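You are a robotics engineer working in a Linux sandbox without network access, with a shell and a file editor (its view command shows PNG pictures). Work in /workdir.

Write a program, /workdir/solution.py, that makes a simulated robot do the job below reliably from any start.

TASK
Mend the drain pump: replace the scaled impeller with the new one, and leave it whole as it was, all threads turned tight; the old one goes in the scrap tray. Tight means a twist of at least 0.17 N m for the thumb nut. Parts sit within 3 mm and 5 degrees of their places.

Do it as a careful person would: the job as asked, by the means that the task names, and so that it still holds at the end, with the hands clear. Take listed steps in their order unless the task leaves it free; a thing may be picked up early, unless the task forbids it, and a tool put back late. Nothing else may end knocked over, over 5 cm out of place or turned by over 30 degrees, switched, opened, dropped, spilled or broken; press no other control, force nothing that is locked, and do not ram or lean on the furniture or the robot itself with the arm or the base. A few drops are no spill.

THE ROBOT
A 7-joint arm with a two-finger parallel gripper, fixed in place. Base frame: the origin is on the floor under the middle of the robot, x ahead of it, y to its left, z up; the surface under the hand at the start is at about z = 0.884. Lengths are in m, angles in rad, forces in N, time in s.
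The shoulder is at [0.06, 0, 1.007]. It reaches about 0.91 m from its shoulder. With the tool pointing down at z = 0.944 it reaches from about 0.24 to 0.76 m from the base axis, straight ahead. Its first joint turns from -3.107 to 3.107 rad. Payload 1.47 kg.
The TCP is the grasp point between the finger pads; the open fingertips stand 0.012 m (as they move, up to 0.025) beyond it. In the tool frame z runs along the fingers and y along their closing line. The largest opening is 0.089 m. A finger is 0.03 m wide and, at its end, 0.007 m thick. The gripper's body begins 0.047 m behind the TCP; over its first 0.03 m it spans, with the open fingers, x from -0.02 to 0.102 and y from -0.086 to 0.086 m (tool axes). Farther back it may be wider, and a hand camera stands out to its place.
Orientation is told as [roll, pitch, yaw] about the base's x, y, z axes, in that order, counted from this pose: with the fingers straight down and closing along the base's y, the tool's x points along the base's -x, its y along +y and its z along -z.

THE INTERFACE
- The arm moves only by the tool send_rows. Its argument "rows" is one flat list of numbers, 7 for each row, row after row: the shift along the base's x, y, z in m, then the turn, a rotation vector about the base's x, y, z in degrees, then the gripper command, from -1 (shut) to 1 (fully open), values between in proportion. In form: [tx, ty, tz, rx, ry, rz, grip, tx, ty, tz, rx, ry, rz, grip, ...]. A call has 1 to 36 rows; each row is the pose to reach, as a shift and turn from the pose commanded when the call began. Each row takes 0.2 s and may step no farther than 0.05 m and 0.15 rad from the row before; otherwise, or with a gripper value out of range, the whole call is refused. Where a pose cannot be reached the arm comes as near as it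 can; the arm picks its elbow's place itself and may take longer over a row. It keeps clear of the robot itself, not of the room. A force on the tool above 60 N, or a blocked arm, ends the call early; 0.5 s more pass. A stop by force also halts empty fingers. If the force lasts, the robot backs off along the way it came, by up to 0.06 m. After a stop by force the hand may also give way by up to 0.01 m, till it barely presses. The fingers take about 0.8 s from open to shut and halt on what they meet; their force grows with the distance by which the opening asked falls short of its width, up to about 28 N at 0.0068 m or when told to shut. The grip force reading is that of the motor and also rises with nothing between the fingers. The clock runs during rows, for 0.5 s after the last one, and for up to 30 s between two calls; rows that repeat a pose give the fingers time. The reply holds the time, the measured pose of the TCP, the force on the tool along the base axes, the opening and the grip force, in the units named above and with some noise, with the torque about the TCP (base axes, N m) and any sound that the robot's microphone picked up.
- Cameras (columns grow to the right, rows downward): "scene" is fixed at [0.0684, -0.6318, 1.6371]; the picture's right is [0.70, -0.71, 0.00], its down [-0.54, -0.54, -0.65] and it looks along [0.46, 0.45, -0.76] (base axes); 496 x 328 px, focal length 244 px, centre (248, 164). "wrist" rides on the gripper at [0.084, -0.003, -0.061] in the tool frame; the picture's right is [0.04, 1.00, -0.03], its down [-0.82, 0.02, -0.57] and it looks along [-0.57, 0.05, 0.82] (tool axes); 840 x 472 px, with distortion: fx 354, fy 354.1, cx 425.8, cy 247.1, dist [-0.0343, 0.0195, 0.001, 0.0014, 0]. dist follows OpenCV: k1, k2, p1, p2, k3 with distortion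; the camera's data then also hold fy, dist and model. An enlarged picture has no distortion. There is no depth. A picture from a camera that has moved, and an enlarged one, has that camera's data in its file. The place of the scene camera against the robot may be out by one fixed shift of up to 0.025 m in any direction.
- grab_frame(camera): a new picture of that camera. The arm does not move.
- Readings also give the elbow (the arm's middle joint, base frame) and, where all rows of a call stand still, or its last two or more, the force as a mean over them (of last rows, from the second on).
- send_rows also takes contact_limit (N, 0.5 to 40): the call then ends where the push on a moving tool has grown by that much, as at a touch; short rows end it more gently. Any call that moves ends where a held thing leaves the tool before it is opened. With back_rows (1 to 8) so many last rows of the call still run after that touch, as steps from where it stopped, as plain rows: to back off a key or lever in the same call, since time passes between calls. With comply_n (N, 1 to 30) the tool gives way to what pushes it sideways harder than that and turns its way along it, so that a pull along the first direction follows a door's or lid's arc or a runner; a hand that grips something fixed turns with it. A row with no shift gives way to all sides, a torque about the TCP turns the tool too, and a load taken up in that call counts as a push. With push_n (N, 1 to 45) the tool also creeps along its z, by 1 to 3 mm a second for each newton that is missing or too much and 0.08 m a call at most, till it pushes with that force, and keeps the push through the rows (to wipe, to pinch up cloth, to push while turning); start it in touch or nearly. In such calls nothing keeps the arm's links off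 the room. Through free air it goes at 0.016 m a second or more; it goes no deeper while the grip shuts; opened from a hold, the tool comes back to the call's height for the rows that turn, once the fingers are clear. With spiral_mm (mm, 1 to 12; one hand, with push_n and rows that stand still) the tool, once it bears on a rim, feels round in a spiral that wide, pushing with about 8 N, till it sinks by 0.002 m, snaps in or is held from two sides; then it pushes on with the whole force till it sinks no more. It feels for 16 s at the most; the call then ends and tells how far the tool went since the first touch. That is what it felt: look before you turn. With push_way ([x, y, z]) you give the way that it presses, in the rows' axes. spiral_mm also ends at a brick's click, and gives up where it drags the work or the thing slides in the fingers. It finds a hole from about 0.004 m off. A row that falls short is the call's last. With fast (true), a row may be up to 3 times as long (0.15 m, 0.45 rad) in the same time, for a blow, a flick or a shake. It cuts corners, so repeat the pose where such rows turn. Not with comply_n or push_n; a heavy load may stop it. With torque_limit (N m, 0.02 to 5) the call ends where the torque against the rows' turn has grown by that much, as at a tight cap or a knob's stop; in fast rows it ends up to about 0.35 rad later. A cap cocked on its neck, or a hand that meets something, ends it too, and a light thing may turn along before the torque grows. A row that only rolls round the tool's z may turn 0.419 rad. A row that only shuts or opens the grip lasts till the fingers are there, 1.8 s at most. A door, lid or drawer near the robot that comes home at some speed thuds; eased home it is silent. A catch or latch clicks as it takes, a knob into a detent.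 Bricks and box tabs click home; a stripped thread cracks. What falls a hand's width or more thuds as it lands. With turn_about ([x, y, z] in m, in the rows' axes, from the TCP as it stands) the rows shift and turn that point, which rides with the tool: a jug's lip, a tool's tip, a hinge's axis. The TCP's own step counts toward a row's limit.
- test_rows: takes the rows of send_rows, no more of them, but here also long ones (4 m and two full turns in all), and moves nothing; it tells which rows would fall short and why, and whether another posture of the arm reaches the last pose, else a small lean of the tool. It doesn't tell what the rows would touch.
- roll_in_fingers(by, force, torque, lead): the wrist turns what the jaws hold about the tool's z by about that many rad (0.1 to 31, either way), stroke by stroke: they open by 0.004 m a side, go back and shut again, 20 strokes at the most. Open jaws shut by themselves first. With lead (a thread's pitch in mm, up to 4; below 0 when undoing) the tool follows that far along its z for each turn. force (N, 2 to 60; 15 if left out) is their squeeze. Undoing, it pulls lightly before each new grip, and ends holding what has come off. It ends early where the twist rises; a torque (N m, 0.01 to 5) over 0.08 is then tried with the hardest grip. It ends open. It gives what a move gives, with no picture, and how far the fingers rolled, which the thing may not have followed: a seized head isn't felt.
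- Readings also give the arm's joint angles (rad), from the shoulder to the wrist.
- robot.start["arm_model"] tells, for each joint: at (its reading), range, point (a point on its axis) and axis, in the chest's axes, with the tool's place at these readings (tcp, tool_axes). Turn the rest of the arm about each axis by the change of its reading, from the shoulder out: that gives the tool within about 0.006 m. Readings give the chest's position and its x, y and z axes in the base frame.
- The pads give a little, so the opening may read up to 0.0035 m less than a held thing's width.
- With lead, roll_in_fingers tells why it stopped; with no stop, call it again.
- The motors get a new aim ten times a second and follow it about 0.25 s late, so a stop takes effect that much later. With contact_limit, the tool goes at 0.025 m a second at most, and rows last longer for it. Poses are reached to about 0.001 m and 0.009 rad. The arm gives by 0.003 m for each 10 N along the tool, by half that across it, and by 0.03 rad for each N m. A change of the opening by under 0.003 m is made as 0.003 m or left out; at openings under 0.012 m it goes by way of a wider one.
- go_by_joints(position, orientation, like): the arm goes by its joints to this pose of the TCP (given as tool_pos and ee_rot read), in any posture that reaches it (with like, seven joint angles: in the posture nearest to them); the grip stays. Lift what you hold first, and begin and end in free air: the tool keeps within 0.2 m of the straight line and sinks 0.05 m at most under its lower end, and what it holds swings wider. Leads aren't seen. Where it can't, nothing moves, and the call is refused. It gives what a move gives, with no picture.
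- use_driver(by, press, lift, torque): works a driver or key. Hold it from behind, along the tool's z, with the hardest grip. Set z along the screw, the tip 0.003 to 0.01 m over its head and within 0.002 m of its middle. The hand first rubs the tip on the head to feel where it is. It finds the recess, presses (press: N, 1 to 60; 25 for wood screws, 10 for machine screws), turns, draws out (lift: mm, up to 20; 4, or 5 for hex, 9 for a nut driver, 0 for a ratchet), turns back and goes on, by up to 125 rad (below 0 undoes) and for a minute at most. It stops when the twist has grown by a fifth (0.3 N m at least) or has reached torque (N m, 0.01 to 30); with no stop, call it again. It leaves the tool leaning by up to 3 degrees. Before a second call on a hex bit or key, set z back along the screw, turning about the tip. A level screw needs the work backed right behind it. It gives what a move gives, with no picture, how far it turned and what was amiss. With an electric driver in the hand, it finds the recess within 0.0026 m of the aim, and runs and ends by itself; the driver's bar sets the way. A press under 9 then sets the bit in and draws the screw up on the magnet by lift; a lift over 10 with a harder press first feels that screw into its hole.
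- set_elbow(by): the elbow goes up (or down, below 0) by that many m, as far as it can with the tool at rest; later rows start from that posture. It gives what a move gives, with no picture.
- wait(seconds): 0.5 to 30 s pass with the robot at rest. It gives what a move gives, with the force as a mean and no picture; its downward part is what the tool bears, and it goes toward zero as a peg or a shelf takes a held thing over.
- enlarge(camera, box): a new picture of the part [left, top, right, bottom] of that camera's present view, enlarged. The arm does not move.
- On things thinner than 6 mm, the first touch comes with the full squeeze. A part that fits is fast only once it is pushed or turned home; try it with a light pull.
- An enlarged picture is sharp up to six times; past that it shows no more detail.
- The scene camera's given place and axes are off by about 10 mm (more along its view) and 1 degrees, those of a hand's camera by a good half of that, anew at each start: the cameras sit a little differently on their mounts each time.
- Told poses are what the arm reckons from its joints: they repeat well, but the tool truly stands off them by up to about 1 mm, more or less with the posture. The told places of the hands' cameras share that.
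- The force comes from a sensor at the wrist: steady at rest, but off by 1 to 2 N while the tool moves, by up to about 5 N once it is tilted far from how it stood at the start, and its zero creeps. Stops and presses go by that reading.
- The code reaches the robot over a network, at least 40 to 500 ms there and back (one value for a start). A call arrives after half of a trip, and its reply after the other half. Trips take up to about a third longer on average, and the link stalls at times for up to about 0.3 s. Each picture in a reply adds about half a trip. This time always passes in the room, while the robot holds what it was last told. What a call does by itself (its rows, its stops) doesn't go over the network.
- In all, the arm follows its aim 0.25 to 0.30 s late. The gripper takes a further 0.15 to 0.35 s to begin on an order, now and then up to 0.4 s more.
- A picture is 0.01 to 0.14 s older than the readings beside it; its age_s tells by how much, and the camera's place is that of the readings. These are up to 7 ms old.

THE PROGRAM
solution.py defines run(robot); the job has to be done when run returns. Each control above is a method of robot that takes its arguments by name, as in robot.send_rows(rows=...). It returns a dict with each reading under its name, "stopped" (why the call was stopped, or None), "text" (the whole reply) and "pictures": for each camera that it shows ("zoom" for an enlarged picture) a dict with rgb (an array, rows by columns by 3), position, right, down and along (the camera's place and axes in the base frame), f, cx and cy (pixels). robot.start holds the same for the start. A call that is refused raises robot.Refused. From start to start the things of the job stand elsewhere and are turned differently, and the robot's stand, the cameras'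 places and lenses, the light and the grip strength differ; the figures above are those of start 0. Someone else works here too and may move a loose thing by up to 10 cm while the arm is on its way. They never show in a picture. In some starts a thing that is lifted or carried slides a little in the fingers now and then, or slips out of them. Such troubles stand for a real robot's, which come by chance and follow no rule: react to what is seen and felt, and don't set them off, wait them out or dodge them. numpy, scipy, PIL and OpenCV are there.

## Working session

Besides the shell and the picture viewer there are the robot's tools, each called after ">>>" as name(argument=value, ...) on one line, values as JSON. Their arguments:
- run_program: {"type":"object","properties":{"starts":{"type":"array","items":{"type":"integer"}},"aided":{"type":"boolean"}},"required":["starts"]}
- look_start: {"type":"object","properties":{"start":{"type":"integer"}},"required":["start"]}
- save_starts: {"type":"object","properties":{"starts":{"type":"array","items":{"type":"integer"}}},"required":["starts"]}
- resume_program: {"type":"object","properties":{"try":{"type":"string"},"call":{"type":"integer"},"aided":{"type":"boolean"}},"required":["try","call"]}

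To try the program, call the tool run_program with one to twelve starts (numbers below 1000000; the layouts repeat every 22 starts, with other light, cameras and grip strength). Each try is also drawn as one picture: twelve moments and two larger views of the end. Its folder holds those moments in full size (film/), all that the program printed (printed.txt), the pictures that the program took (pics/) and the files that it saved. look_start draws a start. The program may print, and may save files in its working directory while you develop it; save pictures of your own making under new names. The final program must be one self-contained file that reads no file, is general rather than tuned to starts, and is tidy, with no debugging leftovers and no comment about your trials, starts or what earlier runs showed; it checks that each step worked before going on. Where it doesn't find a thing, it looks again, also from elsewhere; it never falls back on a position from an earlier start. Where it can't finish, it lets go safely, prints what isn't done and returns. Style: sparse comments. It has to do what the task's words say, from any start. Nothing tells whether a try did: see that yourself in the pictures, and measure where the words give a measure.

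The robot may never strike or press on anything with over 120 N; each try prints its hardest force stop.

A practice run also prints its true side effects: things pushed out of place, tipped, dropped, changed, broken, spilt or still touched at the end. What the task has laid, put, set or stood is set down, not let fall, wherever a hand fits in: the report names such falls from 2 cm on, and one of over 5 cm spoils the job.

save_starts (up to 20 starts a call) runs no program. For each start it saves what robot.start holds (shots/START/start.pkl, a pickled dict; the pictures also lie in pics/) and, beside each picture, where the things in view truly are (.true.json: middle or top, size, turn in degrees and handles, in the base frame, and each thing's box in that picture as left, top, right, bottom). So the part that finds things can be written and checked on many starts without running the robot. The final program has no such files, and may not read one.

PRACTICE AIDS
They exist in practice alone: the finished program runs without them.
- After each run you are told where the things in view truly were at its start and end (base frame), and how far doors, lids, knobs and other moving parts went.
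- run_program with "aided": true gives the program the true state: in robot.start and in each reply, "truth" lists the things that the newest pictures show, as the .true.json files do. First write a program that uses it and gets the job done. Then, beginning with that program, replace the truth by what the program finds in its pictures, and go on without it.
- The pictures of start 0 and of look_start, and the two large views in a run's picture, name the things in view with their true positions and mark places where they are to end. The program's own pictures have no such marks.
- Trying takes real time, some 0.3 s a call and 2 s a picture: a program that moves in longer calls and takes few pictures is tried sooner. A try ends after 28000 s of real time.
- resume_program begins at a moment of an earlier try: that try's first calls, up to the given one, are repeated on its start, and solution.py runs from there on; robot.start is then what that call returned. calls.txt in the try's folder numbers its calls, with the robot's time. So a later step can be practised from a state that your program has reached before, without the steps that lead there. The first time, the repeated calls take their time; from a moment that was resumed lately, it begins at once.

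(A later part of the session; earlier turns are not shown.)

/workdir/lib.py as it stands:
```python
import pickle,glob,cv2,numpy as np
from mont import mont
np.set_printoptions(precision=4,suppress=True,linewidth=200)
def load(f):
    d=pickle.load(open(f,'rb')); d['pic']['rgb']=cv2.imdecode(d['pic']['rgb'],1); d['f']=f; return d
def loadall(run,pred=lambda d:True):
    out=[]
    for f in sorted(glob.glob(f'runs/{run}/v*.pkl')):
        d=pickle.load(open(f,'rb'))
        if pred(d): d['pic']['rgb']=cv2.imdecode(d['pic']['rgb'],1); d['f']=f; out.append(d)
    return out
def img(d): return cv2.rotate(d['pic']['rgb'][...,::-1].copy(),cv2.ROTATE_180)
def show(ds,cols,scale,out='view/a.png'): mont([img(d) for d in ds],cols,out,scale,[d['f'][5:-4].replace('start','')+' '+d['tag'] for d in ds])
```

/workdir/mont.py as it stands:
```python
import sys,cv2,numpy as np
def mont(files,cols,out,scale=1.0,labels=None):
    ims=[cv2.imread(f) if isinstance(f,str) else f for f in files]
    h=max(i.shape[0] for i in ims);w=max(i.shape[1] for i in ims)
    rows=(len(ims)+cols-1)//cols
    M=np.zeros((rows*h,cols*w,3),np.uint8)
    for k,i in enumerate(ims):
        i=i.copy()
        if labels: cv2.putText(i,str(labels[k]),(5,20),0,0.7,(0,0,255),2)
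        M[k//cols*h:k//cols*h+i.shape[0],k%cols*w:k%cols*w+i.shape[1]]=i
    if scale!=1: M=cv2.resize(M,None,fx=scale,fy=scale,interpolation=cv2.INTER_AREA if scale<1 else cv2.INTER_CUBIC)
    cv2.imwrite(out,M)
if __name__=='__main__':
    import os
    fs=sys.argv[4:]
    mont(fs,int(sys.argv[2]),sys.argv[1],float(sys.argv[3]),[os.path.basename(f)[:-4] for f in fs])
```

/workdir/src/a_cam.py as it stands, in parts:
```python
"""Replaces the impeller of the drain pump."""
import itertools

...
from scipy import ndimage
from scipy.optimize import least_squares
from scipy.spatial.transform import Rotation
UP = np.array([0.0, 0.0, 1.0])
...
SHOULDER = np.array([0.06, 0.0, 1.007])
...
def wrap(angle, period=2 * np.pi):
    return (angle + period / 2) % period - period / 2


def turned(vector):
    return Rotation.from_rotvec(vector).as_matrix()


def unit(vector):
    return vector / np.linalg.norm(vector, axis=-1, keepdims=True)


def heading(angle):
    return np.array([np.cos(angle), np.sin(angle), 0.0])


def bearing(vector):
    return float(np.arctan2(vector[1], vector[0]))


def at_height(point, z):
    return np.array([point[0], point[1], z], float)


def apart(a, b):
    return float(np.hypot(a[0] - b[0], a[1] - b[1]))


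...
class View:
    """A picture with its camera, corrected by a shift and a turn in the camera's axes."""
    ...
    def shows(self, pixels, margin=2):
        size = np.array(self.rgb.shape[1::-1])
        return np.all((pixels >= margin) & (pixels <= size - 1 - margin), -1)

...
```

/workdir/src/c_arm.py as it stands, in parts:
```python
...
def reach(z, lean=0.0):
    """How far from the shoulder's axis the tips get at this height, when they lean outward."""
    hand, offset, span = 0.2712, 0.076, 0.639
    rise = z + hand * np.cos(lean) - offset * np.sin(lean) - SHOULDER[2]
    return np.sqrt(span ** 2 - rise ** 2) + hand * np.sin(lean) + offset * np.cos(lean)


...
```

View /workdir/start0/pics/000_scene.png

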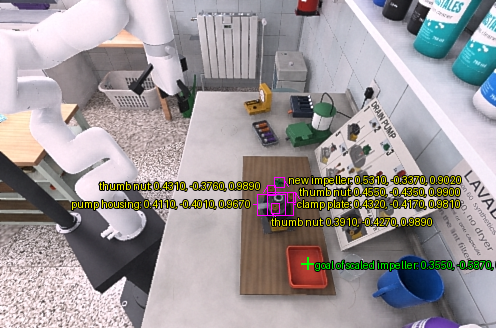

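```bash
cd /workdir && cat src/x_tight.py src/x_pry.py; cat > t_v.py <<'E'
from lib import *
ds=loadall('009_start17')
print([(d['f'][-7:-4],d['tag']) for d in ds])
show([d for d in ds if d['tag'] in('over','held nut','held unit','held cap','held old','over new','over cap','over unit','over nut','entry new','entry cap','entry unit')][:16],4,0.5)
E
python t_v.py
```

```text
def clutter(plan):
    shade = cv2.GaussianBlur(np.log(plan.rgb + 15), (0, 0), 0.0025 / plan.cell)
    shade = 2 * shade - shade.mean(-1, keepdims=True)
    return np.sqrt(sum(np.gradient(shade, axis=a) ** 2 for a in (0, 1)).mean(-1)) / plan.cell > 22

def run(robot):
    robot=Spy(robot); a=Arm(robot)
    try: cycle(robot,a)
    except Trouble as e:
        dbg('TROUBLE',e); print('TROUBLE',e); Spy.tag='trouble'; a.look(); a.look_at(a.tip-UP*0.02,0.06)
        a.go(dict(to=in_reach(at_height(a.aim,1.1)),hold=2)); a.look(); robot.tr('thumb nut','pump motor','clamp plate','pump housing','shaft cap','scaled impeller','new impeller')

def cycle(robot,a):
    az=pump_bearings([View(p) for p in robot.start['pictures'].values()])[0]
    a.go_upright(at_height(SHOULDER+heading(az)*0.41,1.17),az+0.4)
    Spy.tag='over'; over=a.look(); B=find_nuts(over,at_height(SHOULDER+heading(az)*0.6,1.0),0.22,0.0008)
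    if B is None: raise Trouble('no pump')
    sg=[]
    for q,back,up in ((2.6,0.06,0.10),(1.3,0.03,0.03),(0,-0.02,0.06),(-1.3,0.03,0.05),(-2.6,-0.005,0.03)):
        c=B.mean(0); y=a.yaw_for(q,c); a.go(dict(to=in_reach(c-heading(y)*back+UP*up),yaw=y,hold=1),fast=True)
        Spy.tag='cal'; v=a.look_at(c,0.066); F=find_nuts(v,c,0.08)
        if F is None: dbg('miss'); continue
        sg.append((v.picture,v.pixels(matched(F,B))))
        if len(sg)>1: a.correction,B,e=adjust(sg,a.correction,B); dbg('CAL',a.correction,e)
    k=int(np.argmin([apart(b,SHOULDER) for b in B])); n=B[k]
    def lower(z,limit=2,step=0.002):
        return not a.go(dict(to=at_height(a.goal,z),step=step),contact_limit=limit)
    a.go(dict(to=in_reach(n+UP*0.022),width=0.008,yaw=a.yaw_for(-1.3)),fast=True); a.goal=n
    if not lower(n[2]-0.03,3): raise Trouble('no touch')
    a.go(dict(to=a.aim-UP*0.001,hold=2))
    a.correction,B,e=adjust(sg,a.correction,B,(k,a.tip[2])); dbg('CAL',a.correction,e)
    N=B+UP*BORE_SINK; c=N.mean(0); s=np.mean([apart(n,c) for n in N])/STUD_CIRCLE; z0=N[:,2].min()-NUT_TOP*s
    T=lambda name:np.array([t.get('centre',t.get('top')) for t in robot.truth if t['name']==name] or [t.get('centre',t.get('top')) for t in robot.start['truth'] if t['name']==name])
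    H=lambda h:z0+h*s
    far=lambda:max(N,key=lambda n:apart(n,SHOULDER))
    py=bearing(far()-c); dbg('SCALE',s,z0,[t['foot_top_z'] for t in robot.start['truth'] if t['name']=='new impeller'][0],N[:,2])
    def travel(p,yaw,hang=0.0,width=None,lean=UPRIGHT):
        z=max(H(0.125)+hang,p[2]); w={} if width is None else dict(width=width)
        if a.aim[2]<z-0.003: a.go(dict(to=in_reach(at_height(a.aim,z)),lean=UPRIGHT))
        a.go(dict(to=in_reach(at_height(p,z)),yaw=yaw,**w),dict(to=p,lean=lean,step=0.03,hold=1),fast=True)
    def snap(tag,P,rad): Spy.tag=tag; Spy.info=dict(c=c,s=s,z0=z0,py=py,P=P); return a.look_at(P,rad)

    def state(n):
        snap('s',n,0.05); t=min([t for t in robot.truth if t['name']=='thumb nut'],key=lambda t:apart(t['centre'],n)); m=[t for t in robot.truth if t['name']=='clamp plate'][0]
        return t['yaw'],m['yaw']
    def test(n,h,sign,tag,steps=8,d=0.11):
        p=at_height(n,H(h)); y=a.yaw_for(0,p); y+=wrap(bearing(n-c)-y,np.pi)+sign*0.45
        a.go(dict(width=0.031,hold=1),dict(to=at_height(n,H(0.107))),dict(yaw=y),fast=True); a.goal=p
        if lower(p[2],3,0.003): dbg('RES touch',a.tip[2]-p[2]); a.go(dict(to=a.aim+UP*0.001))
        a.grip(0,2); out=[]
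        for k in range(steps):
            a.go(dict(yaw=a.yaw-sign*d)); out.append(int(round(a.reading['ft_torque'][2]*100)))
        o=a.opening,a.reading['grip_force']; a.grip(0.031); st=state(n); dbg('RES',tag,out,st,o); return st[0]
    for n in sorted(N,key=lambda n:apart(n,SHOULDER))[:2]:
        travel(n+UP*0.008,a.yaw_for(0,n),width=0.031); y0=state(n)[0]; dbg('RES nut',y0,round((n[2]-H(NUT_TOP))*1e3,2))
        for k in range(8):
            y1=test(n,0.099,1,'deep')
            if abs(wrap(y1-y0,360))<3: break
            y0=y1
        test(n,0.1056,1,'shallow',5)
        test(n,0.099,1,'deep',1); a.reading=robot.roll_in_fingers(by=0.5,force=30,torque=0.25,lead=0.8); dbg('RES roll',a.reading['text'].split('\n')[-1][:300],state(n)); a.pose=a._felt(a.yaw); a.free_readings=0
        test(n,0.099,-1,'undo',10,0.05)
    a.go(dict(to=a.aim+UP*0.03))

def run(robot):
    robot=Spy(robot); robot.start=dict(robot.start,pictures=robot.r.grab_frame(camera='wrist')['pictures']); a=Arm(robot); a.correction=np.array([0.006505272572033232, 0.004787933767210086, 0.010454827187521207, 0.0015426736331508528, -0.004737194062046496, 0.0032271955913072267])
    c=np.array([0.6147961861200818, 0.05402579921229674, 1.003843985682975]); s=1.0059870575834307; z0=0.8934235072152592; py=0.16068676506642002; H=lambda h:z0+h*s

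    def snap(tag,P,rad): Spy.tag=tag; a.look_at(P,rad); robot.enlarge(camera='scene',box=box); robot.tr('pump motor','shaft cap')
    a.grip(0.025); u=View(robot.r.grab_frame(camera='scene')['pictures']['scene']).pixels(at_height(c,H(0.09))); box=[int(u[0]-30),int(u[1]-25),int(u[0]+30),int(u[1]+25)]
    a.go(dict(to=at_height(c,H(0.1))))
    y=a.yaw+wrap(py-a.yaw,2*np.pi/3)+0.35
    def pose(t,up=0):
        lean=t*heading(y+np.pi/2)[:2]
        return dict(to=at_height(c,H(0.079)+up)+0.007*tool_axes(y,lean)[:,2],lean=lean,yaw=y)
    a.go(pose(0.55,0.02)); a.go(dict(pose(0.55),step=0.003),contact_limit=3); a.grip(0,2); snap('g',a.tip,0.05)
    for t in np.arange(0.57,1.0,0.02):
        a.go(dict(pose(t),hold=2)); dbg('T',round(t,2),a.reading['ft_torque'])
        if 'pop' in a.reading['text'] or np.linalg.norm(a.force)>20 or np.linalg.norm(a.reading['ft_torque'])>1.5: break
    snap('p',a.tip,0.05)
    for k in range(4): a.go(dict(to=a.aim+UP*0.002,hold=2))
    snap('l',a.tip,0.05)
[('002', 'over'), ('004', 'cal'), ('006', 'cal'), ('008', 'cal'), ('010', 'cal'), ('012', 'cal'), ('037', 'held nut'), ('040', 'low nut'), ('044', 'parked nut'), ('071', 'held nut'), ('074', 'low nut'), ('078', 'parked nut'), ('105', 'held nut'), ('108', 'low nut'), ('112', 'parked nut'), ('115', 'with unit'), ('117', 'with unit'), ('118', 'with unit near'), ('122', 'gripped unit'), ('128', 'raised unit'), ('130', 'held unit'), ('133', 'low unit'), ('137', 'parked unit'), ('140', 'with cap'), ('142', 'with cap'), ('143', 'with cap near'), ('147', 'gripped cap'), ('153', 'raised cap'), ('155', 'held cap'), ('158', 'low cap'), ('162', 'parked cap'), ('165', 'with old'), ('167', 'with old'), ('168', 'with old near'), ('172', 'gripped old'), ('178', 'raised old'), ('180', 'held old'), ('183', 'low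 old'), ('188', 'parked old'), ('191', 'new'), ('192', 'new'), ('195', 'before new'), ('196', 'before new'), ('200', 'picked new'), ('203', 'over new'), ('205', 'entry new'), ('210', 'fitted new'), ('213', 'before cap'), ('214', 'before cap'), ('218', 'picked cap'), ('221', 'over cap'), ('223', 'entry cap'), ('228', 'fitted cap'), ('231', 'before unit'), ('232', 'before unit'), ('236', 'picked unit'), ('239', 'over unit'), ('241', 'entry unit'), ('246', 'fitted unit'), ('249', 'closed'), ('251', 'closed'), ('252', 'closed near'), ('254', 'before nut'), ('255', 'before nut'), ('259', 'picked nut'), ('262', 'over nut'), ('270', 'screwing'), ('277', 'screwing'), ('290', 'snug'), ('322', 'tight'), ('324', 'before nut'), ('325', 'before nut'), ('329', 'picked nut'), ('332', 'over nut'), ('340', 'screwing'), ('347', 'screwing'), ('351', 'snug'), ('383', 'tight'), ('385', 'before nut'), ('386', 'before nut'), ('390', 'picked nut'), ('393', 'over nut'), ('400', 'screwing'), ('407', 'screwing'), ('411', 'snug'), ('443', 'tight'), ('445', 'done'), ('447', 'done'), ('448', 'done near')]
```

View /workdir/view/a.png

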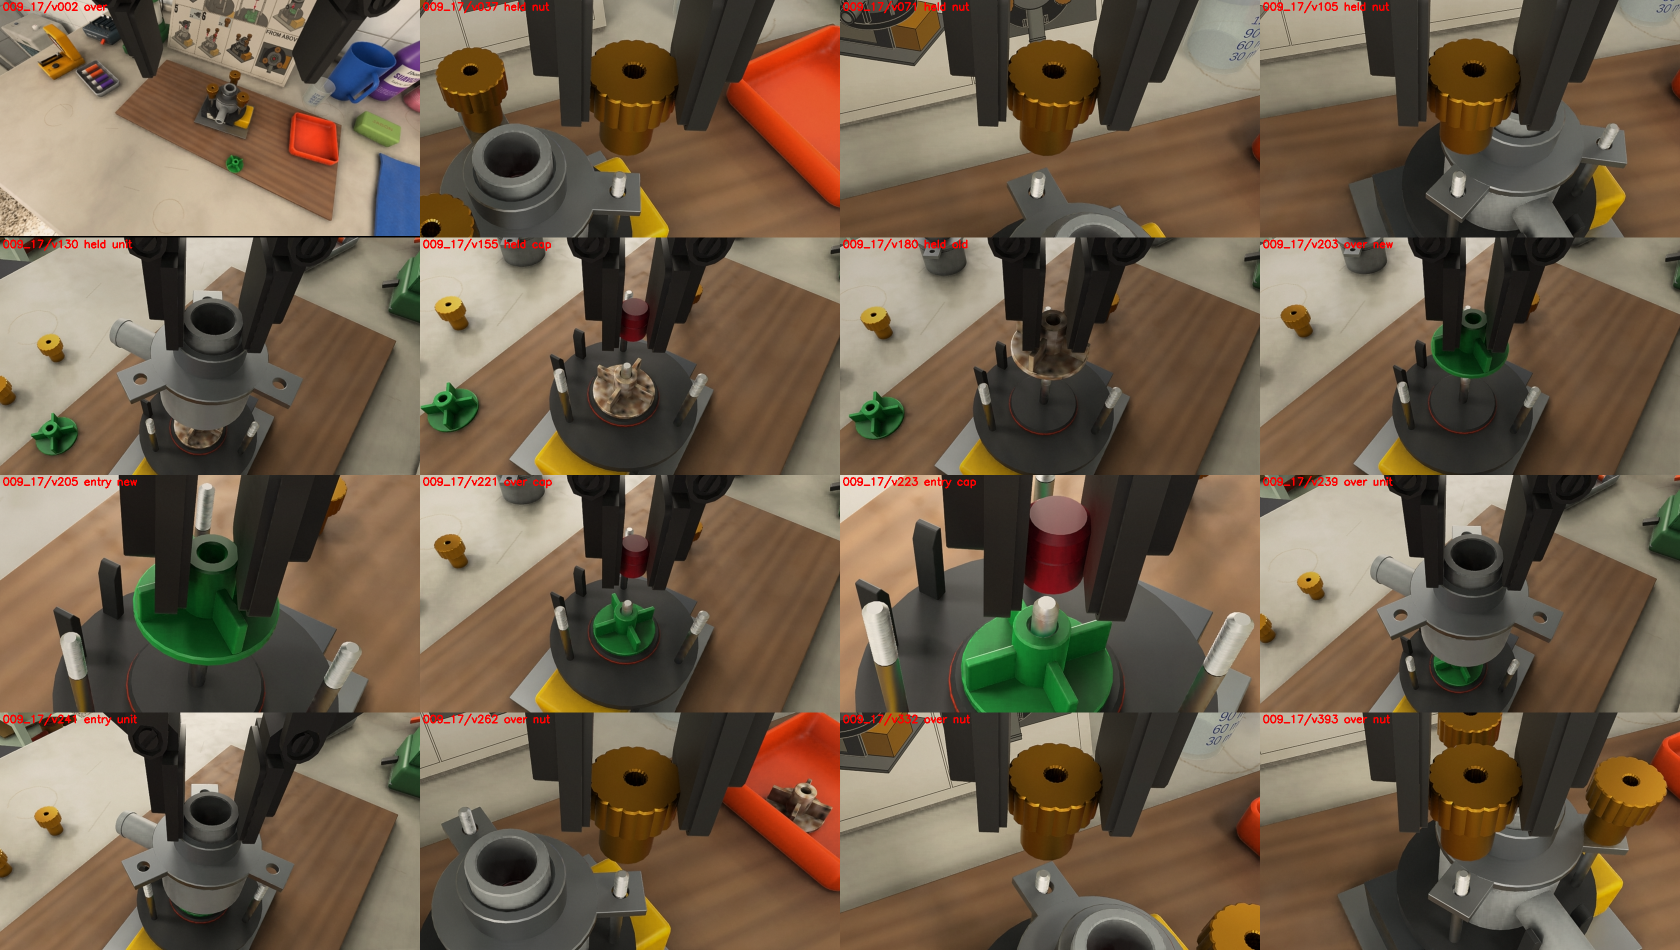

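```bash
cd /workdir && grep -n "RES" runs/010_start{0,1,17,3}/log.txt | grep "undo\|roll" | cut -c1-260; tail -12 runs/009_start14/log.txt | cut -c1-420; cat > t_v.py <<'E'
from lib import *
import json
for f in ('a_cam','b1_find','c_arm'): exec(open(f'src/{f}.py').read())
out=[]
for f in sorted(glob.glob('shots/*/pics/*scene*.true.json'),key=lambda f:int(f.split('/')[1])):
    T=json.load(open(f)); T=T if isinstance(T,list) else T.get('things')
    g=lambda n:[np.array(t.get('centre',t.get('top'))) for t in T if t['name']==n]
    if not g('clamp plate'): continue
    c=g('clamp plate')[0]
    out.append('%s:%d'%(f.split('/')[1],1e3*(apart(c,SHOULDER)+0.037-reach(c[2]+0.038)+0.004)))
print(*out)
d=loadall('009_start17',lambda d:d['tag']=='over')[0]
for t in d['truth']: print({k:v for k,v in t.items() if k!='box'})
ds=[loadall(f'009_start{s}',lambda d:d['tag']=='over')[0] for s in (0,1,3,9,10,14,20)]+loadall('009_start14',lambda d:d['tag']=='trouble')[::2]
show(ds,3,0.7)
E
python t_v.py | cut -c1-230
```

```text
runs/010_start0/log.txt:162:RES roll strokes: 1 (160.0, -165.0)
runs/010_start0/log.txt:178:RES undo [-18, -15, -10, -5, -14, -17, -27, -13, -17, -25] (-172.0, -139.0) (0.024, 27.7)
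runs/010_start0/log.txt:237:RES roll stopped: the jaws are shut, and hold nothing (-126.0, -127.0)
runs/010_start0/log.txt:255:RES undo [1, 1, 2, 2, 1, 1, 1, 0, 1, 1] (-126.0, -127.0) (0.0, 22.2)
runs/010_start1/log.txt:166:RES roll stopped: the jaws are shut, and hold nothing (-103.0, -61.0)
runs/010_start1/log.txt:182:RES undo [-17, -20, -16, -17, -19, -18, -18, -18, -17, -13] (-76.0, -49.0) (0.0227, 28.2)
runs/010_start1/log.txt:221:RES roll stopped: the jaws are shut, and hold nothing (91.0, -49.0)
runs/010_start1/log.txt:237:RES undo [0, 1, 0, 1, 0, 0, 0, 1, 1, 0] (91.0, -49.0) (0.0, 22.7)
runs/010_start17/log.txt:158:RES roll stopped: the twist at the wrist rose to the torque asked for (134.0, -115.0)
runs/010_start17/log.txt:174:RES undo [-30, -19, -17, -22, -21, -22, -16, -18, -14, -17] (159.0, -115.0) (0.024, 27.9)
runs/010_start17/log.txt:311:RES roll stopped: the twist at the wrist rose to the torque asked for (-104.0, -115.0)
runs/010_start17/log.txt:327:RES undo [-23, -14, -28, -17, -17, -10, -10, -19, -15, -17] (-76.0, -115.0) (0.0232, 27.6)
runs/010_start3/log.txt:92:RES roll stopped: the twist at the wrist rose to the torque asked for (-130.0, -92.0)
runs/010_start3/log.txt:108:RES undo [-23, -32, -35, -30, -25, -23, -16, -15, -14, -15] (-105.0, -91.0) (0.0228, 28.4)
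runs/010_start3/log.txt:147:RES roll stopped: the jaws are shut, and hold nothing (-91.0, -91.0)
runs/010_start3/log.txt:163:RES undo [1, 0, 0, 0, 0, 0, 0, 0, 0, 0] (-91.0, -91.0) (0.0, 23.0)
#69 t142 cycle  {'contact_limit': 4} p 542.7 -425.1 1009.5 r 0.000 0.000 -1.16 F -0.1 -0.2 -0.4 Tz 0.01 o 22.3 g28 q 0.8 -2.50
#70 t143 cycle   p 543.0 -424.3 1025.6 r 0.000 0.000 -1.16 F 0.0 0.0 -0.4 Tz 0.00 o 22.3 g28 q 0.8 -2.51
#71 enlarge snap<cycle held nut
SPOT [ 0.3812 -0.4881  0.8928] 0.03536783123876312
#72 t144 travel<park   p 541.8 -424.0 1032.5 r 0.000 0.000 -1.16 F 0.0 0.2 -0.5 Tz 0.00 o 22.3 g28 q 0.7 -2.52
#73 t147 travel<park  {'fast': True} p 381.0 -488.5 995.1 r 0.005 0.006 -0.35 F 0.1 -0.7 -0.7 Tz 0.00 o 0.0 g23 q -0.0 2.50 heard: thud stopped in row 17: the held thing left the tool; the commanded pose is now the measured one
TROUBLE lost nut
#74 grab_frame  trouble
#75 enlarge  trouble
#76 t149    p 381.2 -488.0 1100.1 r 0.000 -0.002 -0.35 M -0.1 0.1 0.7 Tz -0.01 o 0.0 g22 q -0.0 2.49
#77 grab_frame  trouble
   TRUTH new impeller [0.538, -0.291, 0.901] y75 t0; pump housing [0.496, -0.4, 0.965] y-118 t0; clamp plate [0.518, -0.411, 0.978] y-118 t0; thumb nut [0.377, -0.493, 0.902] y151 t76; thumb nut [0.51, -0.372, 0.986] y167 t0; thumb nut [0.619, -0.262, 0.905] y135 t0; pump motor [0.512, -0.408, 0.938] y-118 t0;
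0:-49 1:17 2:-46 3:25 4:-37 5:12 6:38 7:-32 8:-54 9:13 10:-43 11:8 12:14 13:-12 14:6 15:30 16:-24 17:-34 18:-32 19:-7 20:39 21:5 23:17 25:25 28:38 32:-43 37:30 42:39 50:38 64:39
{'name': 'new impeller', 'centre': [0.441, -0.252, 0.892], 'size': [0.038, 0.038, 0.019], 'yaw': -160.0, 'tilt': 0, 'foot_top_z': [0.883, 0.902]}
{'name': 'pump housing', 'centre': [0.556, -0.24, 0.959], 'size': [0.054, 0.09, 0.059], 'yaw': -115.0, 'tilt': 0, 'foot_top_z': [0.929, 0.988]}
{'name': 'clamp plate', 'centre': [0.58, -0.251, 0.972], 'size': [0.088, 0.077, 0.017], 'yaw': -115.0, 'tilt': 0, 'foot_top_z': [0.963, 0.981]}
{'name': 'thumb nut', 'centre': [0.607, -0.263, 0.981], 'size': [0.025, 0.025, 0.027], 'yaw': 122.0, 'tilt': 0, 'foot_top_z': [0.968, 0.994]}
{'name': 'thumb nut', 'centre': [0.57, -0.21, 0.981], 'size': [0.025, 0.025, 0.027], 'yaw': -8.0, 'tilt': 0, 'foot_top_z': [0.967, 0.994]}
{'name': 'thumb nut', 'centre': [0.543, -0.269, 0.981], 'size': [0.025, 0.025, 0.027], 'yaw': -49.0, 'tilt': 0, 'foot_top_z': [0.968, 0.995]}
{'name': 'pump scrap', 'top': [0.486, -0.447, 0.887], 'size': [0.104, 0.094], 'yaw': -22.0}
{'name': 'pump motor', 'centre': [0.573, -0.248, 0.93], 'size': [0.134, 0.104, 0.095], 'yaw': -115.0, 'tilt': 0, 'foot_top_z': [0.883, 0.978]}
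{'name': 'pump parts board', 'centre': [0.561, -0.253, 0.878], 'size': [0.55, 0.243, 0.009], 'yaw': -121.0, 'tilt': 0, 'foot_top_z': [0.874, 0.883]}
{'name': 'scrap tray', 'centre': [0.486, -0.447, 0.895], 'size': [0.11, 0.1, 0.025], 'yaw': -22.0, 'tilt': 0, 'foot_top_z': [0.883, 0.908]}
```

View /workdir/view/a.png

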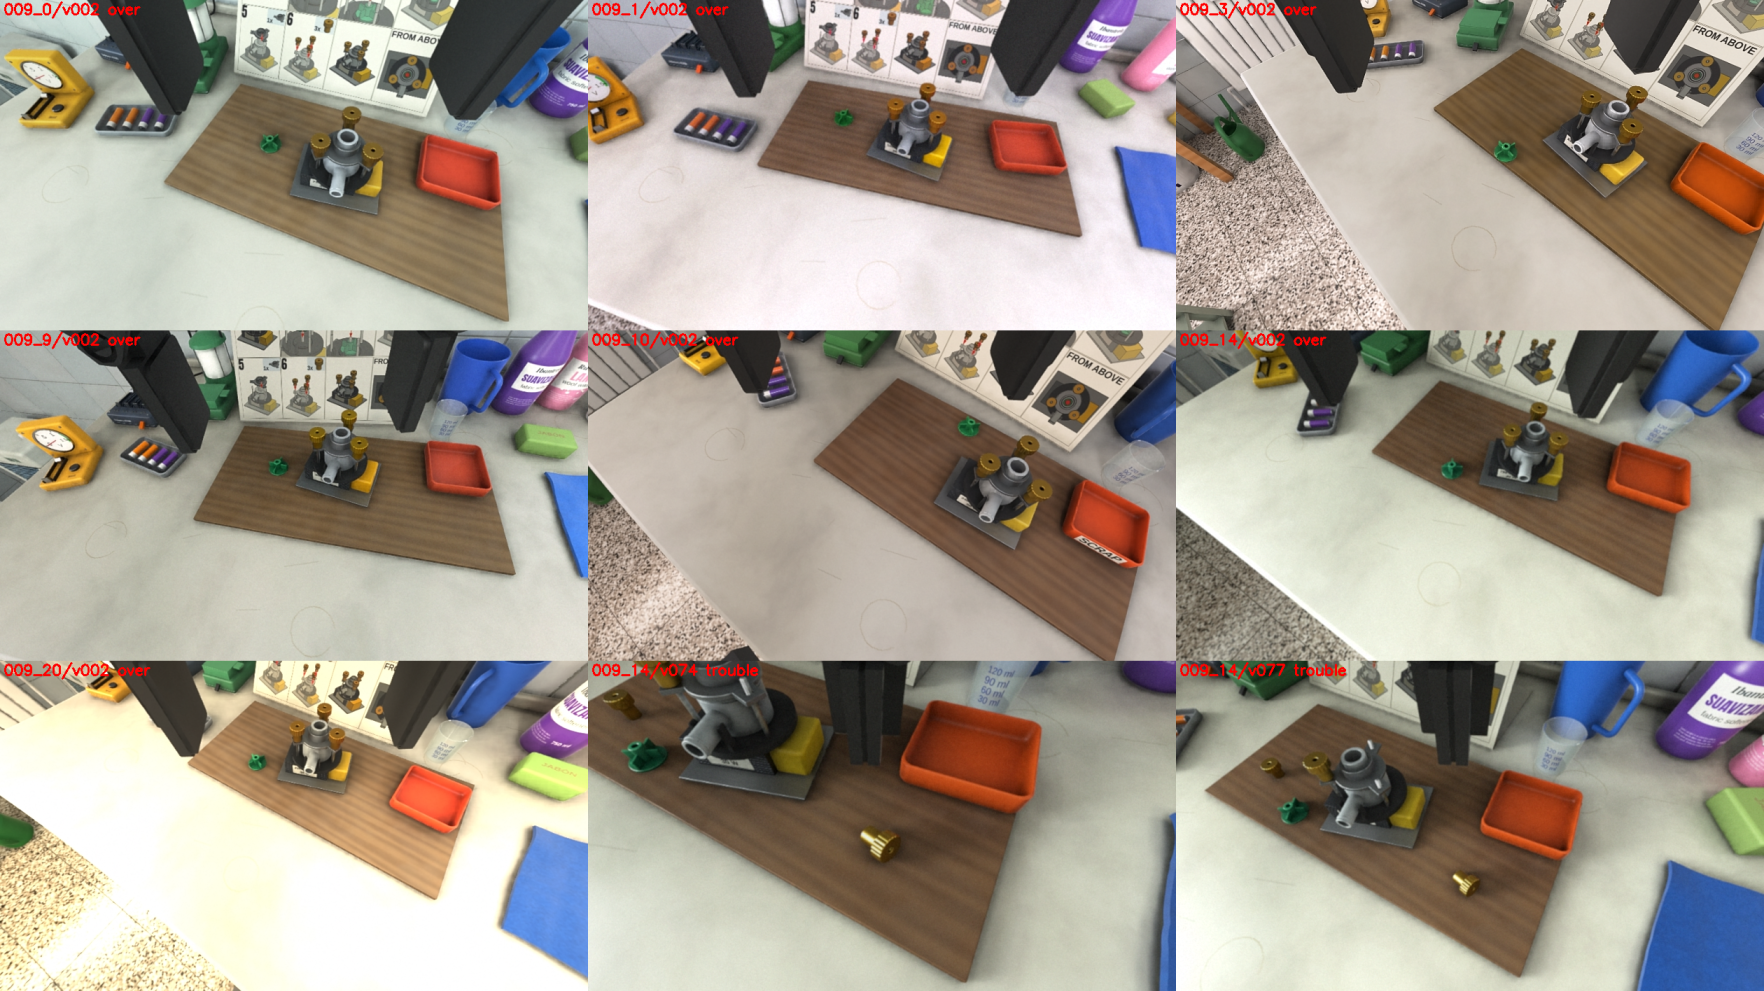

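```bash
cd /workdir && cp src/b2_fit.py src/old_b2.py && sed -i 's/from scipy.optimize import least_squares/from scipy.optimize import least_squares, minimize/' src/a_cam.py && cat > src/b2_fit.py <<'E'


def grid(middle, half, step):
    ticks = np.arange(-int(half / step), int(half / step) + 1) * step
    return middle + np.array([(x, y, 0.0) for x in ticks for y in ticks])


def circle(middle, radius, axis, spacing):
    u = unit(np.cross(axis, [0.3, 0.9, 0.1]))
    angle = np.linspace(0, 2 * np.pi, max(9, int(2 * np.pi * radius / spacing)))[:, None]
    return middle + radius * (np.cos(angle) * u + np.sin(angle) * np.cross(axis, u))


def line(a, b, spacing):
    return np.linspace(a, b, 2 + int(np.linalg.norm(b - a) / spacing))


class Shape:
    """Solid rods (end, end, radius), level rings (middle, radius, facing) and lines (end, end) about a foot."""

    def __init__(self, scale, rods, rings=(), lines=()):
        self.rods = [(np.array(a) * scale, np.array(b) * scale, radius * scale) for a, b, radius in rods]
        self.rings = [(np.array(middle) * scale, radius * scale, facing) for middle, radius, facing in rings]
        self.lines = [np.array(ends) * scale for ends in lines]
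        self.points = np.concatenate(self.creases(0.004) + [circle(*ring[:2], UP, 0.004) for ring in self.rings])
        self.radius = np.linalg.norm(self.points[:, :2], axis=1).max()
        self.middle = UP * self.points[:, 2].max() / 2

    def joined(self, other, foot):
        return Shape(1, self.rods + [(a + foot, b + foot, radius) for a, b, radius in other.rods],
                     self.rings + [(middle + foot, *rest) for middle, *rest in other.rings],
                     self.lines + [ends + foot for ends in other.lines])

    def creases(self, spacing):
        return ([line(a, b, spacing) for a, b in self.lines]
                + [circle(end, radius, unit(b - a), spacing) for a, b, radius in self.rods for end in (a, b)])

    def contains(self, points):
        inside = np.zeros(points.shape[:-1], bool)
        for a, b, radius in self.rods:
            length = np.linalg.norm(b - a)
            along = (points - a) @ (b - a) / length
            across = np.sum((points - a) ** 2, -1) - along ** 2
            inside |= (along > 0) & (along < length - 0.0002) & (across < (radius - 0.0001) ** 2)
        return inside

    def outline(self, eye, spacing):
        """The short edges that are seen from the eye, as pairs of ends."""
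        curves = self.creases(spacing)
        curves += [circle(middle, radius, UP, spacing) for middle, radius, facing in self.rings
                   if facing * (eye - middle)[2] > 0]
        for a, b, radius in self.rods:
            side = radius * unit(np.cross(b - a, eye - a))
            curves += [line(a + side, b + side, spacing), line(a - side, b - side, spacing)]
        edges = np.concatenate([np.stack([curve[:-1], curve[1:]], 1) for curve in curves])
        ray = unit(eye - edges[:, 0])[:, None] * np.geomspace(0.0007, 0.07, 20)[:, None]
        return edges[~self.contains(edges[:, :1] + ray).any(1)]


Fit = namedtuple("Fit", "score foot axes")


def best(fits):
    return max(fits, key=lambda fit: fit.score)


class Sight:
    """The thinned edges of a view, with their directions doubled so that dark and light sides count alike."""

    def __init__(self, view, middle, covers=()):
        self.view, self.blurred = view, {}
        self.pixel = max((middle - view.eye) @ view.axes[:, 2], 0.05) / view.focal[0]
        sigma = max(0.8, 0.00018 / self.pixel)
        shade = cv2.GaussianBlur(np.log(view.rgb.astype(np.float32) + 20), (0, 0), sigma)
        dy, dx = np.gradient(shade, axis=(0, 1))
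        way = np.stack([(dx * dx - dy * dy).mean(-1), 2 * (dx * dy).mean(-1)], -1) * 2 * np.pi * sigma ** 2
        power = np.linalg.norm(way, axis=-1).astype(np.float32)
        angle = np.arctan2(way[..., 1], way[..., 0]).astype(np.float32) / 2
        rows, columns = np.indices(power.shape, np.float32)
        ridge = np.all([power >= cv2.remap(power, columns + k * np.cos(angle), rows + k * np.sin(angle),
                                           cv2.INTER_LINEAR) for k in (-1, 1)], 0)
        self.way = (way * (ridge * power / (power ** 2 + 0.09 ** 4))[..., None]).astype(np.float32)
        self.hidden = np.zeros(power.shape, np.uint8)
        for points in covers:
            cv2.fillConvexPoly(self.hidden, cv2.convexHull(view.pixels(points).astype(np.int32)), 1)

    def field(self, width):
        if width not in self.blurred:
            sigma = max(0.8, width / self.pixel)
            way = cv2.GaussianBlur(self.way, (0, 0), sigma) * np.float32(sigma * 2.5)
            self.blurred[width] = way / (1 + np.sum(way ** 2, -1, keepdims=True) ** 2 / 3) ** 0.25
        return self.blurred[width]

    def visible(self, shape, foot, axes, spacing):
        """The shape's edges in sight, and a weight that falls where little of it is left to see."""
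        edges = shape.outline(axes.T @ (self.view.eye - foot), spacing)
        pixels = self.view.pixels(foot + edges.mean(1) @ axes.T)
        shown = self.view.shows(pixels)
        shown[shown] = self.hidden[tuple(pixels[shown].astype(int).T[::-1])] == 0
        return (edges[shown], min(1.0, shown.mean() / 0.3)) if shown.any() else (edges, 0.0)

    def match(self, edges, feet, width):
        """What share of the edges is found, for each of these places."""
        span = np.diff(self.view.pixels(feet.mean(0) + edges), axis=1)[:, 0]
        length = np.linalg.norm(span, axis=1) + 1e-9
        way = np.stack([span[:, 1] ** 2 - span[:, 0] ** 2, -2 * span[:, 0] * span[:, 1]], -1) / length[:, None]
        pixels = self.view.pixels(feet[:, None] + edges.mean(1)).astype(np.float32)
        found = cv2.remap(self.field(width), pixels[..., 0], pixels[..., 1], cv2.INTER_LINEAR)
        return np.einsum("fek,ek->f", found, way) / length.sum()

    def search(self, shape, feet, axes, width=0.0007):
        edges, weight = self.visible(shape, feet.mean(0), axes, 3 * width)
        scores = weight * self.match(edges @ axes.T, feet, width)
        return Fit(float(scores.max()), feet[scores.argmax()], axes)


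def refine(sights, shape, fit, shifts, turns=()):
    """Moves a shape along the shifts, and round the turns through its middle, till it suits all sights best."""
    shifts, turns = np.reshape(shifts, (-1, 3)), np.reshape(turns, (-1, 3))
    count = len(shifts) + len(turns)

    def moved(x):
        axes = turned(x[len(shifts):] @ turns / shape.radius) @ fit.axes
        foot = fit.foot + x[:len(shifts)] @ shifts + (fit.axes - axes) @ shape.middle
        return Fit(np.mean([weight * sight.match(edges @ axes.T, foot[None], width)[0]
                            for sight, (edges, weight) in zip(sights, outlines)]), foot, axes)

    for width in (0.0007, 0.0003):
        outlines = [sight.visible(shape, fit.foot, fit.axes, 0.0012) for sight in sights]
        options = dict(initial_simplex=np.eye(count + 1, count, -1) * width, xatol=2e-5, fatol=1e-3)
        fit = moved(minimize(lambda x: -moved(x).score, np.zeros(count), method="Nelder-Mead", options=options).x)
    return fit
E
sed -i 's/^import itertools/import itertools\nfrom collections import namedtuple/' src/a_cam.py
cat > src/b3_parts.py <<'E'


STUDS = [heading(k * 2 * np.pi / 3) for k in range(3)]
LEVEL = np.eye(3)[:2]


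def post(radius, low, high, place=np.zeros(3)):
    return place + UP * low, place + UP * high, radius


def shapes(mm):
    """The parts in millimetres, with x from the outlet toward the stud across from it."""
    ears = []
    for way in STUDS:
        corners = [way * out + np.cross(UP, way) * side + UP * 37.8
                   for out, side in ((27, 8.4), (45.2, 8.4), (45.2, -8.4), (27, -8.4))]
        ears += zip(corners, corners[1:])
    return dict(
        motor=Shape(mm, [post(46.3, 39, 45.2), post(2.3, 45.2, 75.5)] + [post(2.4, 45.2, 92.5, 36.9 * way)
                                                                         for way in STUDS], [(UP * 45.3, 21.9, 1)]),
        housing=Shape(mm, [post(26.1, 0.1, 32.6), post(28.5, 32.6, 37.8), post(17.7, 37.8, 51.6),
                           post(13.2, 51.6, 58.6), ((-20, 0, 16.6), (-62.1, 0, 16.6), 8.7)],
                      [(UP * 58.6, 9.3, 1)] + [(36.9 * way + UP * 37.8, 3.1, 1) for way in STUDS], ears),
        nut=Shape(mm, [post(12, 16.7, 26.3), post(7.5, 0, 16.7)], [(UP * 26.3, 2.7, 1), (UP * 0, 2.7, -1)]),
        cap=Shape(mm, [post(6.5, 0.1, 12.6)], [(UP * 14.3, 5.3, 1), (UP * 0, 2.7, -1)]),
        impeller=Shape(mm, [post(18.7, 0.2, 2.5), post(6.4, 2.5, 18.7)], [(UP * 18.6, 3.2, 1), (UP * 0, 3.2, -1)]))
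E
cat > vt.py <<'E'
for f in ('a_cam','b1_find','b2_fit','b3_parts','c_arm'): exec(open(f'src/{f}.py').read())
from lib import *
import sys,time
def draw(v,sh,foot,axes,im=None,col=(255,0,255)):
    im=v.rgb[...,::-1].copy() if im is None else im
    e=foot+sh.outline(axes.T@(v.eye-foot),0.0012)@axes.T
    for p in v.pixels(e.mean(1)): cv2.circle(im,tuple(int(x) for x in np.round(p*16)),20,col,-1,cv2.LINE_AA,4)
    return im
def outline_mask(im,m):
    cv2.drawContours(im,cv2.findContours(m,cv2.RETR_LIST,cv2.CHAIN_APPROX_NONE)[0],-1,(255,255,0),1); return im
def fingers_(tip,axes,o):
    return [tip+np.array([(x*(0.008+0.12*h),side*(o/2+y*(0.009+0.45*h)),-h) for x in (-1,1) for y in (0,1) for h in (0,0.07)])@axes.T for side in (-1,1)]
E
cat > t_v.py <<'E'
from vt import *
ims=[]
for st in (17,20):
  on={'n0','n1','n2','unit','cap','imp'}
  for d in loadall(f'009_start{st}',lambda d:d['info'] and 'dist' not in d['pic']):
    i=d['info'];s=i['s'];S=shapes(s/1000);tag=d['tag']
    state={'with unit':'u','with cap':'ic','with old':'i','over new':'','over cap':'i','over unit':'ic','closed':'u','done':'u012','fitted new':'i','fitted cap':'ic','fitted unit':'u','held old':'','held cap':'i','held unit':'ic'}.get(tag)
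    if tag=='over nut' and 'first' not in on: state='u'; on.add('first')
    if state is None: continue
    sh=S['motor']
    for ch in state:
        sh=sh.joined(*{'u':(S['housing'],UP*0.0452*s),'i':(S['impeller'],UP*0.049*s),'c':(S['cap'],UP*0.068*s)}.get(ch) or (S['nut'],(STUDS[int(ch)]*0.0369+UP*0.0832)*s))
    v=View(d['pic'],d['corr']);foot=at_height(i['c'],i['z0']);cov=fingers_(d['tip'],d['axes'],d['opening']);t=time.time();txt=''
    held=None
    if tag.startswith(('over','held')):
        k,h={'new':('impeller',.0135),'old':('impeller',.0135),'cap':('cap',.0025),'unit':('housing',.0523),'nut':('nut',.018)}[tag.split()[1]]
        f=d['tip']-UP*h*s;A=turned(UP*i['py']);E=Sight(v,f,cov)
        held=refine([E],S[k],E.search(S[k],grid(f,0.003,0.001),A),LEVEL,[UP]*(k=='housing'));cov=cov+[held.foot+S[k].points@held.axes.T]
        h2=refine([E],S[k],held,d['axes'][:,:2].T,[d['axes'][:,1]]+[UP]*(k=='housing'))
        txt='held %.2f %s tilt %.1f'%(held.score,d['axes'].T@(held.foot-f)*1e3,np.degrees(np.arccos(h2.axes[2,2])))
    E=Sight(v,foot+UP*0.06,cov)
    F=refine([E],sh,best(E.search(sh,grid(foot,0.008,0.001),turned(UP*(i['py']+a))) for a in np.arange(-.12,.13,.04)),LEVEL,[UP])
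    print(st,d['f'][-7:-4],tag,'%.2f'%F.score,np.round((F.foot-foot)[:2]*1e3,1),'%.1f'%np.degrees(wrap(bearing(F.axes[:,0])-i['py'])),'%.1fs'%(time.time()-t),txt)
    if st==17 and tag in('over new','over cap','over unit','over nut','done','fitted unit','held old'):
        im=draw(v,sh,F.foot,F.axes)
        if held: draw(v,S[k],held.foot,held.axes,im,(0,255,255))
        ims.append(outline_mask(im,E.hidden)[::-1,::-1][:,120:720])
mont(ims,4,'view/a.png',0.75)
E
sed -i 's/precision=4/precision=2/' lib.py; python t_v.py; sed -i 's/precision=2/precision=4/' lib.py
```

```text
17 115 with unit 0.54 [0.2 0.3] -0.0 0.3s 
17 117 with unit 0.51 [ 0.1 -0.3] 0.0 0.3s 
17 130 held unit 0.59 [ 0.1 -0.1] -0.1 0.3s held 0.47 [ 0.63  0.25 -0.  ] tilt 0.1
17 140 with cap 0.57 [0.1 0. ] 0.1 0.2s 
17 142 with cap 0.63 [0.3 0. ] 0.1 0.2s 
17 155 held cap 0.55 [ 0.  -0.3] 0.2 0.2s held 0.58 [-0.49  0.13  0.  ] tilt 1.3
17 165 with old 0.59 [0.1 0.1] 0.1 0.2s 
17 167 with old 0.63 [ 0.2 -0.2] 0.0 0.2s 
17 180 held old 0.60 [ 0.1 -0. ] 0.1 0.2s held 0.56 [0.23 0.12 0.  ] tilt 1.2
17 203 over new 0.60 [0.3 0.2] -0.2 0.2s held 0.66 [-0.77  0.11 -0.  ] tilt 0.9
17 210 fitted new 0.74 [0.4 0. ] 0.1 0.2s 
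17 221 over cap 0.57 [ 0.2 -0.1] 0.1 0.2s held 0.57 [-1.01 -0.13 -0.  ] tilt 0.8
17 228 fitted cap 0.67 [0.2 0.2] 0.0 0.2s 
17 239 over unit 0.58 [0.2 0.2] -0.0 0.3s held 0.39 [-1.26  0.26  0.01] tilt 0.8
17 246 fitted unit 0.49 [ 0.1 -0.1] 0.1 0.2s 
17 249 closed 0.53 [0.1 0.3] -0.2 0.2s 
17 251 closed 0.50 [ 0.3 -0.1] 0.0 0.3s 
17 262 over nut 0.55 [0.1 0.2] 0.1 0.3s held 0.47 [ 3.09  0.64 -0.  ] tilt 0.2
17 445 done 0.45 [-0.6  0.5] -0.7 0.4s 
17 447 done 0.43 [-0.2  0.3] 0.0 0.4s 
20 144 with unit 0.49 [0.1 0.8] 0.1 0.3s 
20 146 with unit 0.45 [0.6 0.8] 0.2 0.3s 
20 159 held unit 0.61 [0.6 1. ] 0.1 0.3s held 0.41 [ 0.1  -0.02 -0.  ] tilt 0.6
20 169 with cap 0.59 [1.  0.8] 0.2 0.2s 
20 171 with cap 0.59 [0.9 1. ] 0.2 0.2s 
20 184 held cap 0.51 [0.5 0.7] 0.5 0.2s held 0.63 [-1.   -0.01  0.  ] tilt 1.7
20 194 with old 0.57 [0.7 0.8] 0.2 0.2s 
20 196 with old 0.57 [0.4 1. ] 0.3 0.2s 
20 209 held old 0.54 [0.3 0.9] 0.4 0.2s held 0.55 [-0.82  0.45 -0.  ] tilt 1.1
20 231 over new 0.55 [0.5 0.7] 0.4 0.2s held 0.65 [-1.47 -0.02  0.  ] tilt 1.1
20 238 fitted new 0.70 [0.2 0.7] 0.0 0.2s 
20 249 over cap 0.54 [0.4 0.9] 0.4 0.2s held 0.68 [-1.75  0.01  0.  ] tilt 1.1
20 256 fitted cap 0.63 [0.2 0.9] 0.0 0.2s 
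20 267 over unit 0.64 [0.9 1.3] 0.2 0.3s held 0.41 [ 0.26 -0.14 -0.  ] tilt 1.2
20 274 fitted unit 0.39 [-0. -0.] 0.2 0.3s 
20 277 closed 0.40 [-0.1  0.1] 0.2 0.3s 
20 279 closed 0.38 [ 0.4 -0. ] 0.2 0.3s 
20 290 over nut 0.48 [0.3 0.7] 0.7 0.3s held 0.53 [3.07 0.19 0.  ] tilt 0.9
20 475 done 0.35 [0.3 1. ] 0.5 0.4s 
20 477 done 0.32 [-0.2  0.8] 2.1 0.4s 
```

View /workdir/view/a.png

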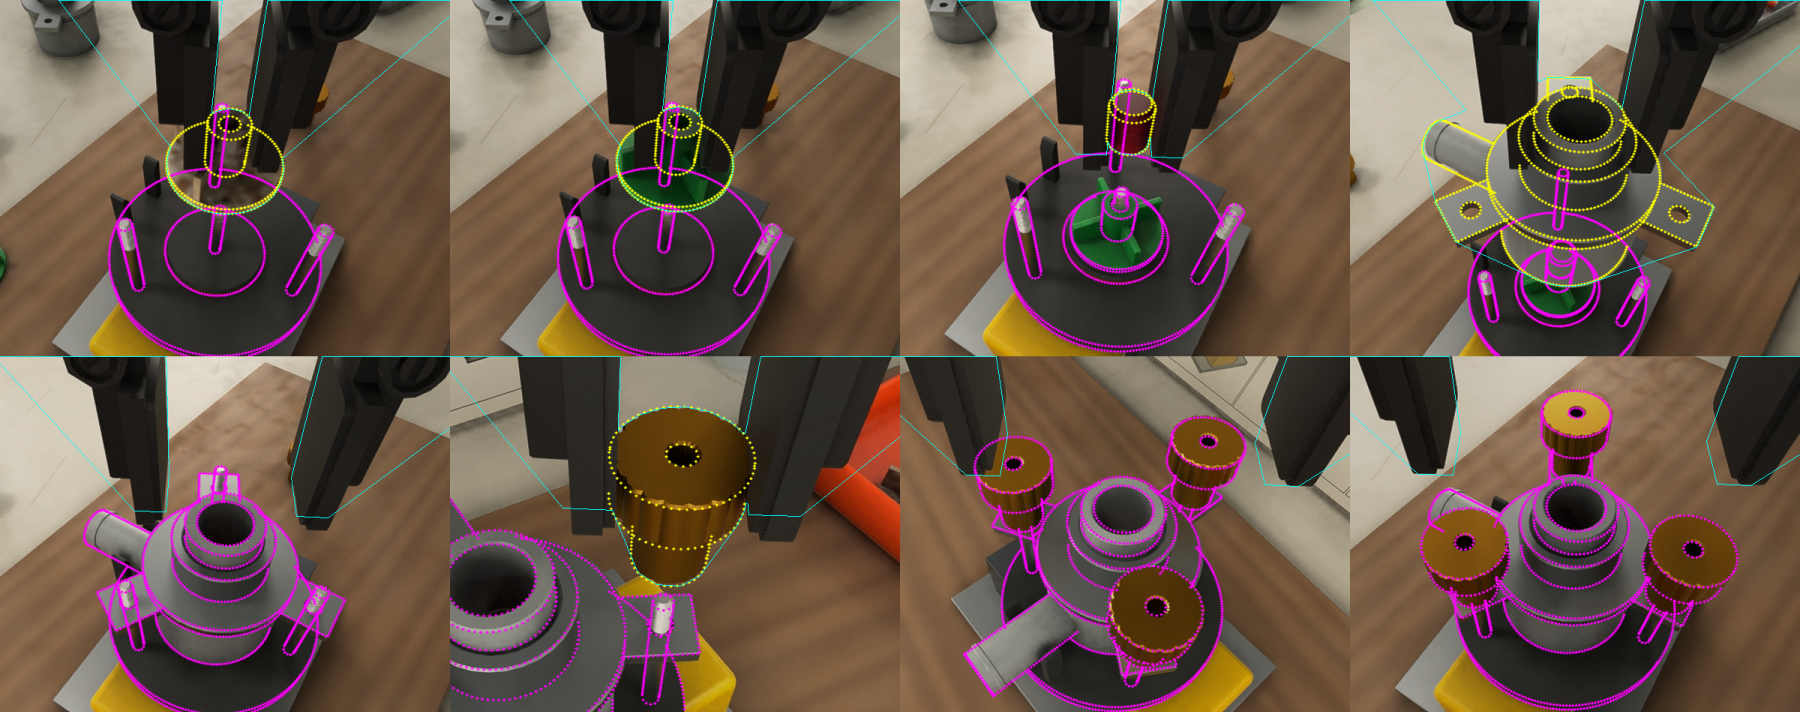

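```bash
cd /workdir && grep -h "DROP\|NUT \|FIT" runs/009_start17/log.txt runs/009_start20/log.txt | tr '\n' ';'; cat > t_v.py <<'E'
from vt import *
ims=[]
for tag,st in (('parked nut',20),('parked unit',17)):
    d=loadall(f'009_start{st}',lambda d:d['tag']==tag)[0]
    if tag=='parked nut': d=loadall(f'009_start{st}',lambda d:d['tag']=='before cap' and 'dist' in d['pic'])[0]
    v=View(d['pic'],d['corr']); print(d['opening'],d['axes'].T@(v.eye-d['tip']))
    for side in (-1,1):
        X,Z=np.meshgrid(np.arange(-30,30,.15),np.arange(-50,10,.15))
        P=d['tip']+np.stack([X/1e3,0*X+side*d['opening']/2,Z/1e3],-1)@d['axes'].T
        u=v.pixels(P).astype(np.float32); im=cv2.remap(v.rgb[...,::-1].copy(),u[...,0],u[...,1],cv2.INTER_LINEAR); im=(255*(im/255)**.6).astype(np.uint8)
        for k in range(0,61,10): cv2.line(im,(int(k/.15),0),(int(k/.15),400),(0,0,255),1); cv2.line(im,(0,int(k/.15)),(400,int(k/.15)),(0,0,255),1)
        ims.append(im)
mont(ims,4,'view/a.png',0.8)
E
python t_v.py
```

```text
DROP nut 2.8;DROP nut -7.9;DROP nut -8.5;DROP unit -10.0;DROP cap -1.2;DROP old 27.8;FIT new 0.4;FIT new 0.4;FIT cap 0.2;FIT cap 0.1;FIT unit -0.6;FIT unit -0.8;NUT 7.1;NUT 0.7;NUT 6.6;NUT 0.5;NUT 0.2;DROP nut -6.2;DROP nut -7.7;DROP nut -8.0;DROP unit -9.2;DROP cap -9.2;DROP old -2.2;FIT new -0.2;FIT new -0.2;FIT cap 0.6;FIT cap 0.3;FIT unit 0.0;FIT unit 0.0;NUT 1.3;NUT 0.1;NUT 5.8;NUT -0.3;0.0601 [ 0.0886  0.0008 -0.0876]
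0.0379 [ 0.0879  0.0108 -0.0878]
```

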